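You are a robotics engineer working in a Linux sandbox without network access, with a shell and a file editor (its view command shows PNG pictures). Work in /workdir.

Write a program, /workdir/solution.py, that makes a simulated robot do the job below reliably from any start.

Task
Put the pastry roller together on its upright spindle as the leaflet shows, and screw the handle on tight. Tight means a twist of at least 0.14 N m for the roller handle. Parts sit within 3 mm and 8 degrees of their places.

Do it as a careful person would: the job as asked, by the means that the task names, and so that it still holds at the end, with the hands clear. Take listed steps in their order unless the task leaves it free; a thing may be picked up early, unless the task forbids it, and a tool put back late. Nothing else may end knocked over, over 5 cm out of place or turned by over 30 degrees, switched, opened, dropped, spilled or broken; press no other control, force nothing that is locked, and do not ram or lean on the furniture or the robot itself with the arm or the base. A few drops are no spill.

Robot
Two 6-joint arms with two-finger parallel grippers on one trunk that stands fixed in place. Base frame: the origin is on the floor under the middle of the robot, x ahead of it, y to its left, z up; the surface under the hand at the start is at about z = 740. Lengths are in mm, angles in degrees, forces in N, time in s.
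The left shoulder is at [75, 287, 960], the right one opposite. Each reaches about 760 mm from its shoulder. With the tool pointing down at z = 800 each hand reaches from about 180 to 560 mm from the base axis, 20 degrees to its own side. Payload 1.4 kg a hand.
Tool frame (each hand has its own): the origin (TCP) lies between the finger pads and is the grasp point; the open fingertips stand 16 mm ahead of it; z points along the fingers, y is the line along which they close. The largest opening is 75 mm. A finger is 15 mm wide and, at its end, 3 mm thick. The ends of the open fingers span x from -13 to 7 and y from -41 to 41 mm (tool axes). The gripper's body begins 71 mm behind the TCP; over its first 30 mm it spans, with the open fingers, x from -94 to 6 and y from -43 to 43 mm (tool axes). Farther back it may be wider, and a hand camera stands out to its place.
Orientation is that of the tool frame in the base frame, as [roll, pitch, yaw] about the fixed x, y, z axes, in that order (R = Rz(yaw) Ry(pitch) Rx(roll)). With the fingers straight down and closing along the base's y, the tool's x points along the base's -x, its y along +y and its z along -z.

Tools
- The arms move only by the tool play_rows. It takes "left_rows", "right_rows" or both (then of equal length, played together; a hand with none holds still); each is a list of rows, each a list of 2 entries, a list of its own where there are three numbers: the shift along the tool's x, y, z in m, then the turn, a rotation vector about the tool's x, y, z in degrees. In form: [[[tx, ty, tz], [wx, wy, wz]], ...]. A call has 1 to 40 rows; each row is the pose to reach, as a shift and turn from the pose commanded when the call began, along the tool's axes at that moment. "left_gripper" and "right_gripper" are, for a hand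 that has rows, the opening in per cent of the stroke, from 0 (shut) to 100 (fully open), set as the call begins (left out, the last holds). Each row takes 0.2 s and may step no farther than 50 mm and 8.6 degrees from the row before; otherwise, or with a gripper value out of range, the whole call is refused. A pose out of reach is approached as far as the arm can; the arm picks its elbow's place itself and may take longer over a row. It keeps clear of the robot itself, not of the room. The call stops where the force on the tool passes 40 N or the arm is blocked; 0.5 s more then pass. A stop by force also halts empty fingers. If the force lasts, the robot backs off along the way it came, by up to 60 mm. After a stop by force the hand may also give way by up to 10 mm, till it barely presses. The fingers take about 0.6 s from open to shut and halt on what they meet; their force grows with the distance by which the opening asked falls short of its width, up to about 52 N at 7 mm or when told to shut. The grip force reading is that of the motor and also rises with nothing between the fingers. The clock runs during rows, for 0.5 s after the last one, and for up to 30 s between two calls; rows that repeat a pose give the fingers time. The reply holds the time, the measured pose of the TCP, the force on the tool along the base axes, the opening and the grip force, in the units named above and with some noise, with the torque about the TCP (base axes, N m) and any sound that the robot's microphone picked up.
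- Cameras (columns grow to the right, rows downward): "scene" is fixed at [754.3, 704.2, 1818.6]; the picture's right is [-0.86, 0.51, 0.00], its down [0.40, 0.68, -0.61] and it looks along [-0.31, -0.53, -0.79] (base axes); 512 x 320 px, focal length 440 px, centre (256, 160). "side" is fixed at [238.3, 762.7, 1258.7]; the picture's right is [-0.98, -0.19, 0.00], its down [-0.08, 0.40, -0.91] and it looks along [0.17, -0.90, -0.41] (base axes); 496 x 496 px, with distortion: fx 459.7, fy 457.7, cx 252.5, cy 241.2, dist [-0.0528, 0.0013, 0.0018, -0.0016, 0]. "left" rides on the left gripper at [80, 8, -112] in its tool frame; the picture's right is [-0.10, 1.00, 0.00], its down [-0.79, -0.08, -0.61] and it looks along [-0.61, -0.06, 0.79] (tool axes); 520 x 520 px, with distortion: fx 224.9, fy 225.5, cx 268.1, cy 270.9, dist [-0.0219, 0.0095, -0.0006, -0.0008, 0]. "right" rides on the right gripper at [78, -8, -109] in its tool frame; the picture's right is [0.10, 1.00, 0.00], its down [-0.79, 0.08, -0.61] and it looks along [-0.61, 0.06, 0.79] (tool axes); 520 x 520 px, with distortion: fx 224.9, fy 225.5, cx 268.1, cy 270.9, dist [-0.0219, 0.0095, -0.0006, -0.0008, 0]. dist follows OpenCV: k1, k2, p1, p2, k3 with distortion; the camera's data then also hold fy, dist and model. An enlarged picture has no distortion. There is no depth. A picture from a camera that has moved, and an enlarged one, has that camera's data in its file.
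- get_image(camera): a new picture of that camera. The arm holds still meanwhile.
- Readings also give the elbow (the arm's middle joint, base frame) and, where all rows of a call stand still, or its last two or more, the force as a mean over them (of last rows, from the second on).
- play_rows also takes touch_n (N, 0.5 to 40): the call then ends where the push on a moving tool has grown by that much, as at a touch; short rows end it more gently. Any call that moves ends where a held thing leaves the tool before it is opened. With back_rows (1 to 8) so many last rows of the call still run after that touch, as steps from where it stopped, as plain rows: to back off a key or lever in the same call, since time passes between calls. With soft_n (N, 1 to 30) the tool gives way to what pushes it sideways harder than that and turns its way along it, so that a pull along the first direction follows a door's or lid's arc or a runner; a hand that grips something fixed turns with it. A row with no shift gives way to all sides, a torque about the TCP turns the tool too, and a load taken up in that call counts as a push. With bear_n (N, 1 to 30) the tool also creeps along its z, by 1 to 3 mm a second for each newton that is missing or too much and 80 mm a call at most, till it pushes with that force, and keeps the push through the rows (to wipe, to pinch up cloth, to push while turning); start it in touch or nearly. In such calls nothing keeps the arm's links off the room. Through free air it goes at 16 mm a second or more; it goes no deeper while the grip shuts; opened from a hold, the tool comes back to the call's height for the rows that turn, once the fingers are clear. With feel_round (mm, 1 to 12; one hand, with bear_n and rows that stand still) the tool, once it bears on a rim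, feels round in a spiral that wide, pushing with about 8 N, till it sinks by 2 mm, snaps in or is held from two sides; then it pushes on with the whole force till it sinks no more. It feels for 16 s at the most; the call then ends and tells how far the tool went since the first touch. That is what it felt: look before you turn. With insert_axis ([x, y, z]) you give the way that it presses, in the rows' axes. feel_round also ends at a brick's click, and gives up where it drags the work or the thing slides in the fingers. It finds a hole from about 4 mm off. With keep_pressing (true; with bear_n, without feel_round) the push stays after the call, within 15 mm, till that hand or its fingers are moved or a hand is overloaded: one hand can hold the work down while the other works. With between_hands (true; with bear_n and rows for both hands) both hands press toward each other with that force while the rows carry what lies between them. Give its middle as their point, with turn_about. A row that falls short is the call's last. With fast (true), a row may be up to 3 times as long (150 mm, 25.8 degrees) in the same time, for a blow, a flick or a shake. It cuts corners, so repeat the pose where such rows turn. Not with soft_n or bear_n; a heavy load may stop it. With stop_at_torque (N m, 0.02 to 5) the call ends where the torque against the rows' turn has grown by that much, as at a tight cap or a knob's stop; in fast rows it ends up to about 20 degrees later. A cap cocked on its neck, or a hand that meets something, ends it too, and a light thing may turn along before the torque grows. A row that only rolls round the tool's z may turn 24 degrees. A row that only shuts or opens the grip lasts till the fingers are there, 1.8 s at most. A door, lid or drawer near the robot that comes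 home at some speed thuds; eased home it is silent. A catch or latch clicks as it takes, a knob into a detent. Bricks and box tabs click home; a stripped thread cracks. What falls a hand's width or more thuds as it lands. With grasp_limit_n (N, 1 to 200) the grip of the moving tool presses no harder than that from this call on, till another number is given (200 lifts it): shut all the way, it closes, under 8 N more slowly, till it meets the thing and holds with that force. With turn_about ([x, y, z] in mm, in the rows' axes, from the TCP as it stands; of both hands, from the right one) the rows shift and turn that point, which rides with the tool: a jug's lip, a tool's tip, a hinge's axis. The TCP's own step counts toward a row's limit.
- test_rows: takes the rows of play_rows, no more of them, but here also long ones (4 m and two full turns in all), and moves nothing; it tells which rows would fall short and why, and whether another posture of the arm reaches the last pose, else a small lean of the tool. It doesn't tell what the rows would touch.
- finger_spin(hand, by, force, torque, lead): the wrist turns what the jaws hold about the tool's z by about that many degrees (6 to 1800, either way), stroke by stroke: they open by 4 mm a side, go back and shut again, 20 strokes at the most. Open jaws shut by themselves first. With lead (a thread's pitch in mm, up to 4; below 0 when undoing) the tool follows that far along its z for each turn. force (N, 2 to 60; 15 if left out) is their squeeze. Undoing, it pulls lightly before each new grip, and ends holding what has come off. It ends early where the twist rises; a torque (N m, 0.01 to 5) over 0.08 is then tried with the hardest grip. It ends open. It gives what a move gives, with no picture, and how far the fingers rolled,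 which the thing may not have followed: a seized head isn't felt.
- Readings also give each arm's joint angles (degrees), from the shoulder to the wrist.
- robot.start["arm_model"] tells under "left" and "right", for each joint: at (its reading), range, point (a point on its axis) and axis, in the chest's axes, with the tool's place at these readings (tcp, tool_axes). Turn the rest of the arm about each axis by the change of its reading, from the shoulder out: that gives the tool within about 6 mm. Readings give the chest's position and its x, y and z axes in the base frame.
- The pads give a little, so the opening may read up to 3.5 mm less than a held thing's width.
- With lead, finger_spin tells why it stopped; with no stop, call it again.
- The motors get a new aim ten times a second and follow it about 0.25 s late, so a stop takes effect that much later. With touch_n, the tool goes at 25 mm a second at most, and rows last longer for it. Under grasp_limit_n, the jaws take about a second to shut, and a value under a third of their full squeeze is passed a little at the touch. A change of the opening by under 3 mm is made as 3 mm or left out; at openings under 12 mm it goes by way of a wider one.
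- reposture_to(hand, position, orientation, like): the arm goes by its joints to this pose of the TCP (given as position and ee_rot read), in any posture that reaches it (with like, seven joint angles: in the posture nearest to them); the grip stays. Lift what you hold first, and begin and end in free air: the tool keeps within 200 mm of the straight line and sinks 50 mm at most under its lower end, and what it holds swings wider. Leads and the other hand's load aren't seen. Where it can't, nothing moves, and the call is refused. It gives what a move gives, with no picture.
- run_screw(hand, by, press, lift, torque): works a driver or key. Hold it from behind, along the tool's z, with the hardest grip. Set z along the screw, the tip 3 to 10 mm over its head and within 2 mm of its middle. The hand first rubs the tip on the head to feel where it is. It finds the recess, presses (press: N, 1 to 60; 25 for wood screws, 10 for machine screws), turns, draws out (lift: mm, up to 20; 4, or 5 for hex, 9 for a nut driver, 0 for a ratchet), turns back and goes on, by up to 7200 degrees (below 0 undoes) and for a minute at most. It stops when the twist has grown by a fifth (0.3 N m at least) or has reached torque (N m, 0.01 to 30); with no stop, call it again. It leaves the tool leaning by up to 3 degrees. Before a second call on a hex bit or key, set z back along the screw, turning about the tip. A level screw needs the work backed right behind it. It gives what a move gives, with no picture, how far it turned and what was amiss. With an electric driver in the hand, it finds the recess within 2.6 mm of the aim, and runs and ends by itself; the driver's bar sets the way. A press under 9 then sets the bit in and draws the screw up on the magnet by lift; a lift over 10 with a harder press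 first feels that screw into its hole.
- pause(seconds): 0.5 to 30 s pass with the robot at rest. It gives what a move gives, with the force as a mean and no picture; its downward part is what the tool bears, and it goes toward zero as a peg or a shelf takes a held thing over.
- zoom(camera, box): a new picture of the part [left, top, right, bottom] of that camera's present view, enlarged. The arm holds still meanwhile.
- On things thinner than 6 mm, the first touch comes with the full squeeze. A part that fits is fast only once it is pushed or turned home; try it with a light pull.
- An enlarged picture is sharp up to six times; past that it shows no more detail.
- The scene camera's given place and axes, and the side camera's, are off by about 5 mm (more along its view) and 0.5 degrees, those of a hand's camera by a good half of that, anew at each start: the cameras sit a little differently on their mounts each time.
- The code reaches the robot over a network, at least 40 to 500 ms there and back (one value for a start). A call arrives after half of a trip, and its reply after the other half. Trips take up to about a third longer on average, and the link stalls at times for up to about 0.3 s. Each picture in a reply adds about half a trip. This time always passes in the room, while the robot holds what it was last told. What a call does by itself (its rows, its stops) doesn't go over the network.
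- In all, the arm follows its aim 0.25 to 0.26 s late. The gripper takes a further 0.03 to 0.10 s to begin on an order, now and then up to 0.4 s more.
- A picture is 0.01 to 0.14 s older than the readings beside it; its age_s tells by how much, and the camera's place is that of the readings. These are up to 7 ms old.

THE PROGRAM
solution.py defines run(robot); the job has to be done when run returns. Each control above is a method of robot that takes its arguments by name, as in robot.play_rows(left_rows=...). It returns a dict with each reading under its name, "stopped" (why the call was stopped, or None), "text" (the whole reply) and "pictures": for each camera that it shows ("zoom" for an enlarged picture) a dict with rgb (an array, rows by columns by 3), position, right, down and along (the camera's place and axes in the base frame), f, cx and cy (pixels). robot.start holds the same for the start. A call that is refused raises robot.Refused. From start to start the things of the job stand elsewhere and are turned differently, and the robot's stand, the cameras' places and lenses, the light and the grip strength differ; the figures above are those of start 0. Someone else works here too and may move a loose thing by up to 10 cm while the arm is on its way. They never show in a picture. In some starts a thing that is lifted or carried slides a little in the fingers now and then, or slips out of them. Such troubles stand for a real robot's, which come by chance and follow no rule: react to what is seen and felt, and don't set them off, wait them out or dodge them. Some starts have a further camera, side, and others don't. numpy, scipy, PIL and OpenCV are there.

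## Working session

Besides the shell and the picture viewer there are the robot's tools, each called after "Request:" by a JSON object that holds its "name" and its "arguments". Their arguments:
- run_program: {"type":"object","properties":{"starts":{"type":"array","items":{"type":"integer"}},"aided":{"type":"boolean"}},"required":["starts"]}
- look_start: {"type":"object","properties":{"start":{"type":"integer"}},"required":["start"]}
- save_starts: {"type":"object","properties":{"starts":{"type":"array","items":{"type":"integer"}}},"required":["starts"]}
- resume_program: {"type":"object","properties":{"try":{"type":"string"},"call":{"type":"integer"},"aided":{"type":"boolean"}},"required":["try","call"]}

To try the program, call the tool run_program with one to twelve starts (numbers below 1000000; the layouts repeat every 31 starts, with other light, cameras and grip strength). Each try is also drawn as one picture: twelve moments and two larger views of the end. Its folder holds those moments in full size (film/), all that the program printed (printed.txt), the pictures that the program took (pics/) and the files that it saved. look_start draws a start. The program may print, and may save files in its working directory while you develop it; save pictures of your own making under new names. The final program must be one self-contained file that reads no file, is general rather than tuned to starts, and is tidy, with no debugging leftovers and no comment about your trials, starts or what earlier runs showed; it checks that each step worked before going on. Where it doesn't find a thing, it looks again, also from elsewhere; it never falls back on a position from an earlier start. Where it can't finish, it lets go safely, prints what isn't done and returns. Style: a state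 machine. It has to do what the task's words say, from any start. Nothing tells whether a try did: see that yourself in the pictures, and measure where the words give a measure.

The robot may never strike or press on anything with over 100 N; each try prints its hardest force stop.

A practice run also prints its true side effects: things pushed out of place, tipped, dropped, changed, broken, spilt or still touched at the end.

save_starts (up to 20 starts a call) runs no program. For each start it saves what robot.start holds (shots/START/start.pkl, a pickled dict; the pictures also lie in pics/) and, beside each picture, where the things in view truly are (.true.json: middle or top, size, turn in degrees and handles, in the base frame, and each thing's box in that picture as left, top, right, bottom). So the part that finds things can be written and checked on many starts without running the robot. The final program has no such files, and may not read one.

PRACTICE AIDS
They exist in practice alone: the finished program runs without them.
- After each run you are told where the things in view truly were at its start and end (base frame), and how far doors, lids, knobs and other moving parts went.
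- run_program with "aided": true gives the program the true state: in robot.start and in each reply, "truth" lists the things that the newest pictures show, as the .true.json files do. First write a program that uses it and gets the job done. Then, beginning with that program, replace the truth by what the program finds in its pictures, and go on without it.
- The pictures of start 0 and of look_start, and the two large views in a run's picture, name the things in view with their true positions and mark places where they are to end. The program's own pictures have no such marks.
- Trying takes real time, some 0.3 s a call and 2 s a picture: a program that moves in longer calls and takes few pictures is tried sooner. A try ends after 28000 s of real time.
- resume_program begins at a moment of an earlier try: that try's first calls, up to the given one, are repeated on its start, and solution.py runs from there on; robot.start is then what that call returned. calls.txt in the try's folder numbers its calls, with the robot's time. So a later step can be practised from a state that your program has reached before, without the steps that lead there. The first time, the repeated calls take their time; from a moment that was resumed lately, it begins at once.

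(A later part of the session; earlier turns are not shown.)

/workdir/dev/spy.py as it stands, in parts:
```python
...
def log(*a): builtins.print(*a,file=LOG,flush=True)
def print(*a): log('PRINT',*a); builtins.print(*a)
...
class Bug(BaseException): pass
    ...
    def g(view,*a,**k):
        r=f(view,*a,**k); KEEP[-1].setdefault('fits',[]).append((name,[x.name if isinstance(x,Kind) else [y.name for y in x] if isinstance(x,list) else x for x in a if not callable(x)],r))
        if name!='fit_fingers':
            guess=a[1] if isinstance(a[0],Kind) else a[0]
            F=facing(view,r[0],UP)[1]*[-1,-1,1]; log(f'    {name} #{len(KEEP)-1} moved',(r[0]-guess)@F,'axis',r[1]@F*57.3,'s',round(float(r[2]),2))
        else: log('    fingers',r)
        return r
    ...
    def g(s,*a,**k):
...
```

Request:
{"name": "run_program", "arguments": {"starts": [1409,1440,1471], "aided": true}}

```text
start 1409: the program ran to its end; ended at 1248 s after 843 calls; force stops 0; side effects: none; picture: runs/033_start1409/film.png
truly, at the start (base frame, mm): crimping wheel middle [532.0, 90.0, 746.0], turned 72.0 degrees; long spacer middle [496.0, 10.0, 749.0], turned 161.0 degrees; spiked wheel middle [387.0, -116.0, 746.0], turned -166.0 degrees; short spacer middle [639.0, -270.0, 745.0], turned -35.0 degrees; spiked wheel middle [405.0, -20.0, 746.0], turned -115.0 degrees; short spacer middle [671.0, -398.0, 745.0], turned 65.0 degrees; spiked wheel middle [578.0, -23.0, 746.0], turned -28.0 degrees; long spacer middle [515.0, -244.0, 749.0], turned 172.0 degrees; crimping wheel middle [388.0, -308.0, 746.0], turned 29.0 degrees; end collar middle [693.0, -1.0, 744.0], turned -85.0 degrees; roller handle middle [540.0, -362.0, 754.0], turned 5.0 degrees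; short card divider middle [506.0, 313.0, 766.0], turned -2.0 degrees; short card divider middle [505.0, 277.0, 766.0], turned -2.0 degrees; short card divider middle [503.0, 241.0, 766.0], turned -2.0 degrees; divider stand middle [504.0, 259.0, 750.0], turned -92.0 degrees; mooncake tin middle [535.0, 523.0, 761.0], turned -92.0 degrees
truly, at the end (base frame, mm): crimping wheel middle [527.0, -127.0, 932.0], turned 43.0 degrees; long spacer middle [527.0, -127.0, 917.0], turned 136.0 degrees; spiked wheel middle [527.0, -127.0, 859.0], turned 177.0 degrees; short spacer middle [527.0, -127.0, 870.0], turned -24.0 degrees; spiked wheel middle [527.0, -127.0, 881.0], turned -142.0 degrees; short spacer middle [527.0, -127.0, 891.0], turned 86.0 degrees; spiked wheel middle [527.0, -127.0, 902.0], turned -44.0 degrees; long spacer middle [527.0, -127.0, 844.0], turned -169.0 degrees; crimping wheel middle [527.0, -127.0, 829.0], turned 47.0 degrees; end collar middle [527.0, -127.0, 943.0], turned -127.0 degrees; roller handle middle [527.0, -127.0, 987.0], turned -158.0 degrees; short card divider middle [506.0, 313.0, 766.0], turned -2.0 degrees; short card divider middle [505.0, 277.0, 766.0], turned -2.0 degrees; short card divider middle [503.0, 241.0, 766.0], turned -2.0 degrees; long card divider middle [501.0, 205.0, 766.0], turned -2.0 degrees; divider stand middle [504.0, 259.0, 750.0], turned -92.0 degrees
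Setback: the long spacer does not show where it was seen.
Setback: the handle does not come tight.
The roller is assembled and its handle is tight.

start 1440: the program ran to its end; ended at 1104 s after 676 calls; force stops 0; side effects: none; picture: runs/033_start1440/film.png
truly, at the start (base frame, mm): crimping wheel middle [532.0, 90.0, 746.0], turned 72.0 degrees; long spacer middle [496.0, 10.0, 749.0], turned 161.0 degrees; spiked wheel middle [387.0, -116.0, 746.0], turned -166.0 degrees; short spacer middle [639.0, -270.0, 745.0], turned -35.0 degrees; spiked wheel middle [405.0, -20.0, 746.0], turned -115.0 degrees; short spacer middle [671.0, -399.0, 745.0], turned 65.0 degrees; spiked wheel middle [578.0, -23.0, 746.0], turned -28.0 degrees; long spacer middle [515.0, -244.0, 749.0], turned 172.0 degrees; crimping wheel middle [388.0, -308.0, 746.0], turned 29.0 degrees; end collar middle [693.0, -1.0, 744.0], turned -85.0 degrees; roller handle middle [540.0, -362.0, 754.0], turned 5.0 degrees; short card divider middle [505.0, 277.0, 766.0], turned -2.0 degrees; short card divider middle [506.0, 313.0, 766.0], turned -2.0 degrees; short card divider middle [503.0, 241.0, 766.0], turned -2.0 degrees; long card divider middle [501.0, 205.0, 766.0], turned -2.0 degrees; divider stand middle [504.0, 259.0, 750.0], turned -92.0 degrees
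truly, at the end (base frame, mm): crimping wheel middle [527.0, -127.0, 932.0], turned 45.0 degrees; long spacer middle [527.0, -127.0, 917.0], turned 139.0 degrees; spiked wheel middle [527.0, -127.0, 859.0], turned -174.0 degrees; short spacer middle [528.0, -127.0, 870.0], turned -21.0 degrees; spiked wheel middle [527.0, -127.0, 881.0], turned -141.0 degrees; short spacer middle [527.0, -127.0, 891.0], turned 89.0 degrees; spiked wheel middle [527.0, -127.0, 902.0], turned -41.0 degrees; long spacer middle [528.0, -127.0, 844.0], turned -176.0 degrees; crimping wheel middle [528.0, -127.0, 829.0], turned 47.0 degrees; end collar middle [527.0, -127.0, 943.0], turned -86.0 degrees; roller handle middle [528.0, -127.0, 987.0], turned -156.0 degrees; short card divider middle [506.0, 313.0, 766.0], turned -2.0 degrees; short card divider middle [505.0, 277.0, 766.0], turned -2.0 degrees; short card divider middle [503.0, 241.0, 766.0], turned -2.0 degrees; long card divider middle [501.0, 205.0, 766.0], turned -2.0 degrees; divider stand middle [504.0, 259.0, 750.0], turned -92.0 degrees
The roller is assembled and its handle is tight.

start 1471: the program ran to its end; ended at 1148 s after 803 calls; force stops 0; side effects: none; picture: runs/033_start1471/film.png
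truly, at the start (base frame, mm): crimping wheel middle [532.0, 90.0, 746.0], turned 72.0 degrees; long spacer middle [496.0, 10.0, 749.0], turned 161.0 degrees; spiked wheel middle [387.0, -116.0, 746.0], turned -166.0 degrees; short spacer middle [639.0, -270.0, 745.0], turned -35.0 degrees; spiked wheel middle [405.0, -20.0, 746.0], turned -115.0 degrees; short spacer middle [671.0, -398.0, 745.0], turned 65.0 degrees; spiked wheel middle [578.0, -23.0, 746.0], turned -28.0 degrees; long spacer middle [515.0, -244.0, 749.0], turned 172.0 degrees; crimping wheel middle [388.0, -308.0, 746.0], turned 29.0 degrees; end collar middle [693.0, -1.0, 744.0], turned -85.0 degrees; roller handle middle [540.0, -362.0, 754.0], turned 5.0 degrees; short card divider middle [505.0, 277.0, 766.0], turned -2.0 degrees; short card divider middle [506.0, 313.0, 766.0], turned -2.0 degrees; short card divider middle [503.0, 241.0, 766.0], turned -2.0 degrees; roller spindle middle [527.0, -127.0, 853.0], turned -92.0 degrees; long card divider middle [501.0, 205.0, 766.0], turned -2.0 degrees
truly, at the end (base frame, mm): crimping wheel middle [527.0, -127.0, 932.0], turned 45.0 degrees; long spacer middle [527.0, -127.0, 917.0], turned 145.0 degrees; spiked wheel middle [527.0, -127.0, 859.0], turned 177.0 degrees; short spacer middle [527.0, -127.0, 870.0], turned -22.0 degrees; spiked wheel middle [527.0, -127.0, 881.0], turned -142.0 degrees; short spacer middle [527.0, -127.0, 891.0], turned 87.0 degrees; spiked wheel middle [527.0, -127.0, 902.0], turned -41.0 degrees; long spacer middle [527.0, -127.0, 844.0], turned -178.0 degrees; crimping wheel middle [527.0, -127.0, 829.0], turned 44.0 degrees; end collar middle [527.0, -127.0, 943.0], turned -128.0 degrees; roller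 handle middle [527.0, -127.0, 987.0], turned -163.0 degrees; short card divider middle [506.0, 313.0, 766.0], turned -2.0 degrees; short card divider middle [505.0, 277.0, 766.0], turned -2.0 degrees; short card divider middle [503.0, 241.0, 766.0], turned -2.0 degrees; long card divider middle [501.0, 205.0, 766.0], turned -3.0 degrees; divider stand middle [504.0, 259.0, 750.0], turned -92.0 degrees
Setback: the long spacer does not show where it was seen.
Setback: the fingers stand 0.0 mm apart and hold no roller handle.
The roller is assembled and its handle is tight.
```

```bash
cd /workdir/runs; for s in 1409 1440 1471; do echo == $s; grep -n "lean 5[0-9]\|PRINT" 033_start$s/log.txt | cut -c1-170; done; echo; sed -n '/^engage/,$p' 033_start1409/log.txt | grep -v "^regrip\|^screw" | cut -c1-200 | head -70
```

```text
== 1409
48:PRINT Setback: the long spacer does not show where it was seen.
221:   left [691.3   0.4 744.5] yaw -25 lean 53 roll 0 gap 50.0 syaw None
235:   hold [ 6.2 -0.  11.2] gap 24.6 lean 53.9
361:PRINT Setback: the handle does not come tight.
372:PRINT The roller is assembled and its handle is tight.
== 1440
211:   right [691.7  -0.4 744.5] yaw 10 lean 53 roll 0 gap 50.0 syaw 20
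219:   hold [ 4.  -0.  15.1] gap 24.4 lean 54.6
308:PRINT The roller is assembled and its handle is tight.
== 1471
173:PRINT Setback: the long spacer does not show where it was seen.
226:   left [691.7  -1.8 744.5] yaw -26 lean 53 roll 0 gap 50.0 syaw None
234:   hold [ 5.5  0.  13.7] gap 24.4 lean 53.3
271:PRINT Setback: the fingers stand 0.0 mm apart and hold no roller handle.
351:PRINT The roller is assembled and its handle is tight.

engage call 498 t 749
    joint #93 [ 5.9 -1.1  0.1] gap 6.8 s 0.72 F [3.6, 1.8, -8.9] [([532.0, -127.0, 992.0], 137.0, 1), ([529.0, -127.0, 853.0], -93.0, 1)]
    joint #94 [-1.8  0.1  1.5] gap 6.9 s 0.67 F [-3.9, -1.8, 2.1] [([527.0, -127.0, 992.0], 138.0, 0), ([527.0, -127.0, 853.0], -92.0, 0)]
    joint #95 [ 0.5 -0.9  1.9] gap 6.9 s 0.71 F [-4.5, 1.7, 2.3] [([527.0, -127.0, 992.0], 138.0, 0), ([527.0, -127.0, 853.0], -92.0, 0)]
    gaps [25.7, 25.7, 25.7, 25.7] Tz [0.1, 0.08, 0.08, 0.1] grip 6.2 F [-3.6, -3.2, 0.9]
    gaps [25.7, 25.7, 25.7, 25.7] Tz [0.15, 0.11, 0.1, 0.12] grip 8.5 F [-4.0, -3.0, 2.2]
    gaps [25.7, 25.7, 25.7, 25.7] Tz [0.1, 0.08, 0.08, 0.13] grip 6.7 F [-3.7, -2.8, 2.1]
    gaps [25.7, 25.7, 25.7, 25.7] Tz [0.09, 0.15, 0.08, 0.09] grip 10.7 F [-3.5, -3.4, 2.2]
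    gaps [25.7, 25.7, 25.7, 25.7] Tz [0.11, 0.12, 0.07, 0.11] grip 10.1 F [-2.1, -2.4, 0.8]
    gaps [25.7, 25.7, 25.7, 25.7] Tz [0.1, 0.08, 0.11, 0.07] grip 9.3 F [-3.0, -3.2, 1.0]
    gaps [25.7, 25.7, 25.7, 25.7] Tz [0.08, 0.09, 0.12, 0.07] grip 9.6 F [-2.9, -3.8, 1.7]
    gaps [25.7, 25.7, 25.7, 25.7] Tz [0.06, 0.11, 0.1, 0.12] grip 9.3 F [-2.8, -3.9, 2.0]
    gaps [25.7, 25.7, 25.7, 25.7] Tz [0.08, 0.09, 0.12, 0.07] grip 7.2 F [-3.8, -2.8, 1.9]
    gaps [25.7, 25.7, 25.7, 25.7] Tz [0.09, 0.07, 0.09, 0.07] grip 10.6 F [-2.4, -3.4, 2.4]
    gaps [25.7, 25.7, 25.7, 25.7] Tz [0.11, 0.12, 0.1, 0.11] grip 10.4 F [-3.1, -3.2, 1.4]
    gaps [25.7, 25.7, 25.7, 25.7] Tz [0.08, 0.07, 0.1, 0.09] grip 6.0 F [-4.0, -3.4, 1.9]
    gaps [25.7, 25.7, 25.7, 25.7] Tz [0.1, 0.11, 0.08, 0.11] grip 8.4 F [-3.5, -3.0, 1.5]
    gaps [25.7, 25.7, 25.7, 25.7] Tz [0.07, 0.1, 0.09, 0.11] grip 6.6 F [-2.6, -3.8, 2.6]
    gaps [25.7, 25.7, 25.7, 25.7] Tz [0.07, 0.08, 0.09, 0.11] grip 10.3 F [-3.2, -3.9, 2.0]
    gaps [25.7, 25.7, 25.7, 25.7] Tz [0.06, 0.11, 0.07, 0.07] grip 10.4 F [-2.7, -4.6, 1.5]
    gaps [25.7, 25.7, 25.7, 25.7] Tz [0.09, 0.09, 0.13, 0.12] grip 9.9 F [-2.4, -2.7, 2.3]
    gaps [25.7, 25.7, 25.7, 25.7] Tz [0.08, 0.11, 0.09, 0.11] grip 8.5 F [-3.8, -2.3, 2.2]
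    gaps [25.7, 25.7, 25.7, 25.7] Tz [0.12, 0.1, 0.11, 0.09] grip 9.9 F [-2.8, -2.2, 2.3]
    gaps [25.7, 25.7, 25.7, 25.7] Tz [0.12, 0.06, 0.07, 0.05] grip 9.7 F [-2.8, -3.3, 2.9]
    gaps [25.7, 25.7, 25.7, 25.7] Tz [0.08, 0.12, 0.05, 0.1] grip 9.9 F [-3.2, -3.1, 2.2]
    gaps [25.7, 25.7, 25.7, 25.7] Tz [0.07, 0.09, 0.16, 0.08] grip 9.5 F [-2.9, -3.0, 1.4]
    gaps [25.7, 25.7, 25.7, 26.1] Tz [0.07, 0.12, 0.25, 0.32] grip 12.3 F [-2.9, -4.0, 2.1]
    gaps [28.9, 29.2, 26.5, 26.1] Tz [0.25, 0.11, 0.02, 0.24] grip 9.0 F [-1.2, -3.7, 1.8]
PRINT Setback: the handle does not come tight.
recover call 806 t 1189
revisit call 810 t 1194
    joint #96 [-0.8  1.3 -4.3] gap 2.4 s 0.79 F [0.5, -1.0, 3.6] [([527.0, -127.0, 987.0], -159.0, 0), ([527.0, -127.0, 853.0], -96.0, 0)]
    joint #97 [-3.2  2.9 -4.1] gap 2.2 s 0.71 F [-3.7, -3.9, 1.9] [([527.0, -127.0, 987.0], -159.0, 0), ([527.0, -127.0, 853.0], -96.0, 0)]
    joint #98 [ 0.2 -0.5 -3.5] gap 1.9 s 0.7 F [-4.8, 0.8, 2.1] [([527.0, -127.0, 987.0], -159.0, 0), ([527.0, -127.0, 853.0], -96.0, 0)]
    gaps [28.9, 28.9, 26.1, 26.1] Tz [0.22, 0.13, 0.04, 0.3] grip 11.2 F [-1.4, -2.8, 1.5]
    joint #99 [-3.2  2.7 -3.5] gap 2.3 s 0.69 F [-1.5, -2.8, 1.9] [([527.0, -127.0, 987.0], -158.0, 0), ([527.0, -127.0, 853.0], -95.0, 0)]
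finish call 835 t 1229
PRINT The roller is assembled and its handle is tight.
END 4835 s real 100 pics
```

```bash
cd /workdir/runs; cat > /tmp/y.py <<'EOF'
import glob,re,ast
for f in sorted(glob.glob('0[23]*_start*/log.txt')):
    L=open(f).read().split('\n')
    J=[ast.literal_eval(l[l.index('[(['):]) for l in L if 'joint #' in l and '[([' in l]
    G=[l for l in L if l.strip().startswith('gaps')]
    if not J or not G or not any('is tight' in l for l in L): continue
    sp=[[x for x in j if x[0][2]<900] for j in J]; sp=[s[0] for s in sp if s]
    if not sp: continue
    print(f.split('/')[0],'n',len(G),'dyaw',sp[-1][1]-sp[0][1],'dxy',[sp[-1][0][i]-sp[0][0][i] for i in (0,1)],'|',' ; '.join(re.sub(r' F .*','',g.strip()).replace('gaps ','').replace(', ',' ') for g in G[-2:]))
EOF
python3 /tmp/y.py | tail -42 | cut -c1-190
```

```text
025_start2 n 3 dyaw -3.0 dxy [0.0, 0.0] | [25.9 25.9 25.9 25.9] Tz [0.13 0.1 0.13 0.09] grip 10.5 ; [25.9 25.9 25.9 25.9] Tz [0.1 0.14 0.12 0.08] grip 9.8
027_start11 n 13 dyaw -4.0 dxy [0.0, 0.0] | [28.6 25.8 27.2 28.8] Tz [0.08 0.12 0.28 0.22] grip 9.6 ; [28.3 25.8 26.9 28.8] Tz [0.07 0.14 0.37 0.2] grip 10.5
027_start5 n 13 dyaw -1.0 dxy [-1.0, -1.0] | [27.6 27.3 26.1 26.1] Tz [0.13 0.13 0.13 0.11] grip 11.4 ; [28.5 25.8 25.5 27.3] Tz [0.19 0.05 0.32 0.34] grip 14.7
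029_start0 n 13 dyaw -4.0 dxy [-1.0, -1.0] | [29.4 28.8 25.8 27.0] Tz [0.27 0.05 0.09 0.28] grip 10.2 ; [29.1 28.8 25.8 26.7] Tz [0.35 0.15 0.19 0.36] grip 13.9
029_start19 n 13 dyaw 0.0 dxy [0.0, -1.0] | [26.0 26.0 25.8 26.0] Tz [0.1 0.09 0.13 0.28] grip 10.5 ; [26.8 28.8 28.6 25.8] Tz [0.36 0.3 0.18 0.05] grip 10.9
029_start231 n 15 dyaw -2.0 dxy [-1.0, -1.0] | [25.7 25.7 25.7 25.7] Tz [0.08 0.08 0.08 0.09] grip 8.8 ; [27.7 25.4 25.7 27.4] Tz [0.1 0.17 0.33 0.29] grip 15.5
030_start17 n 13 dyaw 0.0 dxy [0.0, 0.0] | [28.3 25.8 26.9 20.2] Tz [0.05 0.0 0.28 0.17] grip 8.7 ; [28.8 26.4 27.7 26.6] Tz [0.03 0.13 0.44 0.13] grip 9.4
030_start235 n 12 dyaw -4.0 dxy [0.0, 0.0] | [25.8 25.8 25.8 25.8] Tz [0.1 0.11 0.11 0.05] grip 15.7 ; [28.3 25.8 26.7 29.0] Tz [0.13 0.16 0.44 0.24] grip 11.1
030_start311 n 12 dyaw -1.0 dxy [0.0, 1.0] | [25.9 25.9 25.9 25.9] Tz [0.1 0.09 0.1 0.09] grip 10.8 ; [28.7 25.6 25.9 27.5] Tz [0.21 0.07 0.37 0.33] grip 16.7
030_start316 n 12 dyaw -2.0 dxy [0.0, 0.0] | [25.8 25.8 25.8 25.8] Tz [0.1 0.13 0.12 0.12] grip 15.0 ; [27.9 25.4 26.2 27.5] Tz [0.16 0.3 0.51 0.37] grip 19.3
030_start318 n 12 dyaw -5.0 dxy [0.0, -1.0] | [25.9 25.9 25.9 25.9] Tz [0.06 0.08 0.12 0.1] grip 11.6 ; [28.0 25.9 27.3 29.0] Tz [0.07 0.14 0.33 0.16] grip 11.5
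030_start319 n 12 dyaw -3.0 dxy [-1.0, -1.0] | [25.8 25.8 25.8 25.8] Tz [0.1 0.12 0.1 0.19] grip 10.2 ; [25.8 27.4 28.6 27.5] Tz [0.17 0.38 0.23 0.09] grip 8.0
030_start322 n 12 dyaw -5.0 dxy [-1.0, 0.0] | [25.8 25.8 25.8 25.8] Tz [0.1 0.14 0.17 0.1] grip 15.2 ; [29.1 26.9 26.3 28.3] Tz [0.19 0.09 0.34 0.25] grip 11.9
030_start336 n 12 dyaw -3.0 dxy [-1.0, 0.0] | [25.9 25.9 25.9 25.9] Tz [0.13 0.14 0.13 0.18] grip 12.4 ; [25.6 27.0 28.4 27.4] Tz [0.18 0.41 0.29 0.13] grip 8.7
030_start338 n 16 dyaw -4.0 dxy [0.0, 0.0] | [29.5 29.5 29.5 29.5] Tz [0.1 0.1 0.11 0.2] grip 13.5 ; [29.5 28.1 25.9 27.7] Tz [0.12 0.1 0.12 0.34] grip 12.0
031_start221 n 12 dyaw -5.0 dxy [-1.0, 0.0] | [25.6 25.6 25.6 25.6] Tz [0.14 0.14 0.12 0.11] grip 16.3 ; [28.4 25.8 26.8 28.0] Tz [0.11 0.21 0.46 0.27] grip 11.4
031_start29 n 13 dyaw -1.0 dxy [0.0, -1.0] | [27.5 27.2 27.2 27.2] Tz [0.09 0.06 0.09 0.09] grip 12.7 ; [27.5 25.2 26.0 27.5] Tz [0.08 0.28 0.54 0.37] grip 17.2
031_start331 n 12 dyaw -4.0 dxy [0.0, 0.0] | [25.7 25.7 25.7 25.7] Tz [0.07 0.1 0.11 0.09] grip 12.2 ; [28.8 25.7 26.7 28.8] Tz [0.06 0.12 0.34 0.22] grip 11.2
031_start348 n 13 dyaw -2.0 dxy [0.0, 0.0] | [28.0 28.0 27.6 27.6] Tz [0.1 0.14 0.09 0.14] grip 9.6 ; [25.9 25.9 27.6 28.0] Tz [0.11 0.37 0.29 0.21] grip 11.7
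031_start351 n 12 dyaw -3.0 dxy [0.0, 0.0] | [25.8 25.8 25.8 25.8] Tz [0.08 0.08 0.08 0.09] grip 11.6 ; [28.6 25.8 26.8 28.6] Tz [0.05 0.09 0.42 0.23] grip 11.7
031_start354 n 13 dyaw -3.0 dxy [0.0, 0.0] | [27.4 25.8 27.8 29.3] Tz [0.08 0.16 0.28 0.09] grip 9.6 ; [27.5 25.8 27.7 28.4] Tz [0.05 0.21 0.34 0.15] grip 10.6
031_start356 n 12 dyaw -2.0 dxy [0.0, 1.0] | [25.8 25.8 25.8 26.0] Tz [0.16 0.15 0.21 0.27] grip 13.1 ; [27.2 28.8 28.2 25.2] Tz [0.4 0.26 0.07 0.2] grip 9.8
031_start357 n 12 dyaw -3.0 dxy [-2.0, -2.0] | [25.8 25.8 25.8 25.8] Tz [0.08 0.04 0.07 0.09] grip 14.9 ; [28.9 25.6 25.8 27.7] Tz [0.16 0.06 0.45 0.47] grip 21.1
031_start363 n 12 dyaw -3.0 dxy [-1.0, -1.0] | [25.8 25.8 25.8 25.8] Tz [0.11 0.12 0.1 0.15] grip 11.4 ; [25.8 26.9 28.5 27.6] Tz [0.13 0.36 0.25 0.06] grip 8.3
031_start364 n 13 dyaw -1.0 dxy [0.0, 0.0] | [27.4 25.8 28.0 29.1] Tz [0.11 0.18 0.25 0.19] grip 9.3 ; [27.4 25.5 27.2 27.7] Tz [0.11 0.18 0.33 0.18] grip 14.5
031_start365 n 12 dyaw -2.0 dxy [-1.0, 0.0] | [25.5 25.5 25.5 25.5] Tz [0.13 0.17 0.07 0.11] grip 13.0 ; [28.2 25.5 26.0 27.2] Tz [0.16 0.15 0.31 0.24] grip 12.4
031_start366 n 15 dyaw 1.0 dxy [1.0, 0.0] | [28.8 28.6 28.6 28.6] Tz [0.11 0.06 0.11 0.1] grip 15.4 ; [25.8 28.0 29.1 27.4] Tz [0.3 0.36 0.12 -0.01] grip 15.2
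033_start1409 n 25 dyaw -3.0 dxy [0.0, 0.0] | [28.9 29.2 26.5 26.1] Tz [0.25 0.11 0.02 0.24] grip 9.0 ; [28.9 28.9 26.1 26.1] Tz [0.22 0.13 0.04 0.3] grip 11.2
033_start1440 n 15 dyaw 0.0 dxy [1.0, 0.0] | [28.9 28.9 28.9 29.2] Tz [0.09 0.11 0.18 0.21] grip 13.5 ; [28.6 25.9 25.8 27.6] Tz [0.15 0.0 0.3 0.28] grip 15.0
033_start1471 n 14 dyaw -4.0 dxy [0.0, 0.0] | [29.0 29.0 29.0 29.0] Tz [0.08 0.06 0.08 0.11] grip 14.2 ; [25.8 25.8 25.8 28.1] Tz [0.11 0.25 0.31 0.36] grip 13.7
```

```bash
cd /workdir/runs; sed -n 255,290p 033_start1471/log.txt | cut -c1-200; sed -n 40,60p 033_start1409/log.txt | cut -c1-200;  sed -n 165,185p 033_start1471/log.txt | cut -c1-200
```

```text
thread call 489 t 690
inspect call 494 t 697
    fit_part #84 moved [ 0.8 -0.9  0.3] axis [ 0.2  0.  57.3] s 0.67
choose call 495 t 697 roller handle
   right [ 536.7 -359.2  754. ] yaw 1 lean 5 roll 0 gap 54.0 syaw 20
approach call 495 t 697
    fit_part #86 moved [0.4 5.3 0.9] axis [-57.2  -3.5  -1.6] s 0.44
    fit_part #86 moved [0.4 5.4 2.1] axis [-57.1  -3.6  -2.6] s 0.43
    fit_part #86 moved [  5.9   2.7 -16.1] axis [-55.2 -15.2  -1. ] s 0.27
    fit_part #86 moved [0.  4.2 1.7] axis [-57.2  -2.2  -1.9] s 0.63
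   trim [-0.3  3.1 -2.1] next take
take call 500 t 705
    settle 2 [-0.8  0.5 -2.3]
    nudge 0 0.9
    fit_part #87 moved [ 0.6  0.3 -1. ] axis [-57.1   4.4   0.9] s 0.68
    STOP 508 stopped in row 10 (right hand): the held thing left the tool; the commanded pose is now the measured one
PRINT Setback: the fingers stand 0.0 mm apart and hold no roller handle.
recover call 508 t 718
survey call 511 t 723
choose call 544 t 765 roller handle
   right [ 539.4 -359.9  754. ] yaw 11 lean 5 roll 0 gap 54.0 syaw 20
approach call 546 t 769
    fit_part #100 moved [-0.5  4.7  1.3] axis [-57.    5.5   1.6] s 0.66
   trim [ 0.5  1.  -1.1] next take
take call 551 t 778
    settle 2 [-2.2  1.5 -1. ]
    nudge 4 1.2
    fit_part #101 moved [-0.2 -0.  -0.2] axis [-57.2   2.5   2.2] s 0.69
    settle 2 [ -6.9   0.5 -14.6]
    nudge 8 1.7
    fit_part #102 moved [ 0.4 -0.2  0.3] axis [-57.1   5.    0.8] s 0.68
   hold [4.6 0.  3.7] gap 28.8 lean 4.0
align call 576 t 805
    settle 4 [ -0.4   0.2 -15.9]
    settle 2 [-0.3 -1.7 -7.4]
    fit_part #103 moved [-0.   0.5 -1.5] axis [ -2.6   0.4 -57.2] s 0.77
    fit_part #23 moved [11.8 -2.   1.9] axis [-1.5 -0.1 57.3] s 0.11
    fit_part #23 moved [23.8 -7.6 -6.8] axis [ 5.2 -0.8 57.1] s 0.12
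    fit_part #23 moved [23.8 -7.6 -6.8] axis [ 5.2 -0.8 57.1] s 0.12
    fit_part #23 moved [23.8 -7.6 -6.8] axis [ 5.2 -0.8 57.1] s 0.12
    fit_part #23 moved [23.8 -7.6 -6.8] axis [ 5.2 -0.8 57.1] s 0.12
    fit_part #23 moved [23.8 -7.6 -6.8] axis [ 5.2 -0.8 57.1] s 0.12
    fit_part #23 moved [23.8 -7.6 -6.8] axis [ 5.2 -0.8 57.1] s 0.12
    fit_part #23 moved [23.8 -7.6 -6.8] axis [ 5.2 -0.8 57.1] s 0.12
PRINT Setback: the long spacer does not show where it was seen.
recover call 94 t 136
survey call 96 t 139
choose call 130 t 180 long spacer
   right [ 428.9 -290.2  749. ] yaw 2 lean 30 roll 0 gap 46.0 syaw 20
approach call 132 t 185
    fit_part #37 moved [ 4.6  0.3 -4.5] axis [ 0.2  0.1 57.3] s 0.77
   trim [-3.9 -1.9  1.8] next take
take call 137 t 192
    settle 2 [ 0.7 -3.4  0.5]
    nudge 2 1.1
    fit_part #38 moved [ 1.3 -2.5 -1.6] axis [ 0.2 -0.2 57.3] s 0.8
   hold [ 0.9 -0.  11.3] gap 20.3 lean 29.7
    fit_part #52 moved [-3.   4.9  8.4] axis [ 4.2 -2.8 57.1] s 0.26
    fit_part #52 moved [5.1 9.4 7.4] axis [ 2.9 -2.8 57.2] s 0.39
    fit_part #52 moved [5.1 9.4 7.4] axis [ 2.9 -2.8 57.2] s 0.39
    fit_part #52 moved [5.1 9.4 7.4] axis [ 2.9 -2.8 57.2] s 0.39
    fit_part #52 moved [5.1 9.4 7.4] axis [ 2.9 -2.8 57.2] s 0.39
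    fit_part #52 moved [5.1 9.4 7.4] axis [ 2.9 -2.8 57.2] s 0.39
    fit_part #52 moved [5.1 9.4 7.4] axis [ 2.9 -2.8 57.2] s 0.39
    fit_part #52 moved [5.1 9.4 7.4] axis [ 2.9 -2.8 57.2] s 0.39
PRINT Setback: the long spacer does not show where it was seen.
recover call 305 t 426
survey call 307 t 432
choose call 341 t 471 long spacer
   right [560.1 -23.8 749. ] yaw 29 lean 30 roll 0 gap 46.0 syaw 20
approach call 343 t 476
    fit_part #66 moved [ 0.9  0.2 -2.1] axis [-0.4 -0.4 57.3] s 0.76
   trim [-2.2 -1.1 -1.8] next take
take call 348 t 485
    settle 2 [0.6 1.  5.5]
    nudge 2 0.4
    fit_part #67 moved [ 2.  -0.5 -0.6] axis [-0.4 -0.5 57.3] s 0.81
    settle 2 [-1.1 -0.5 -4.1]
```

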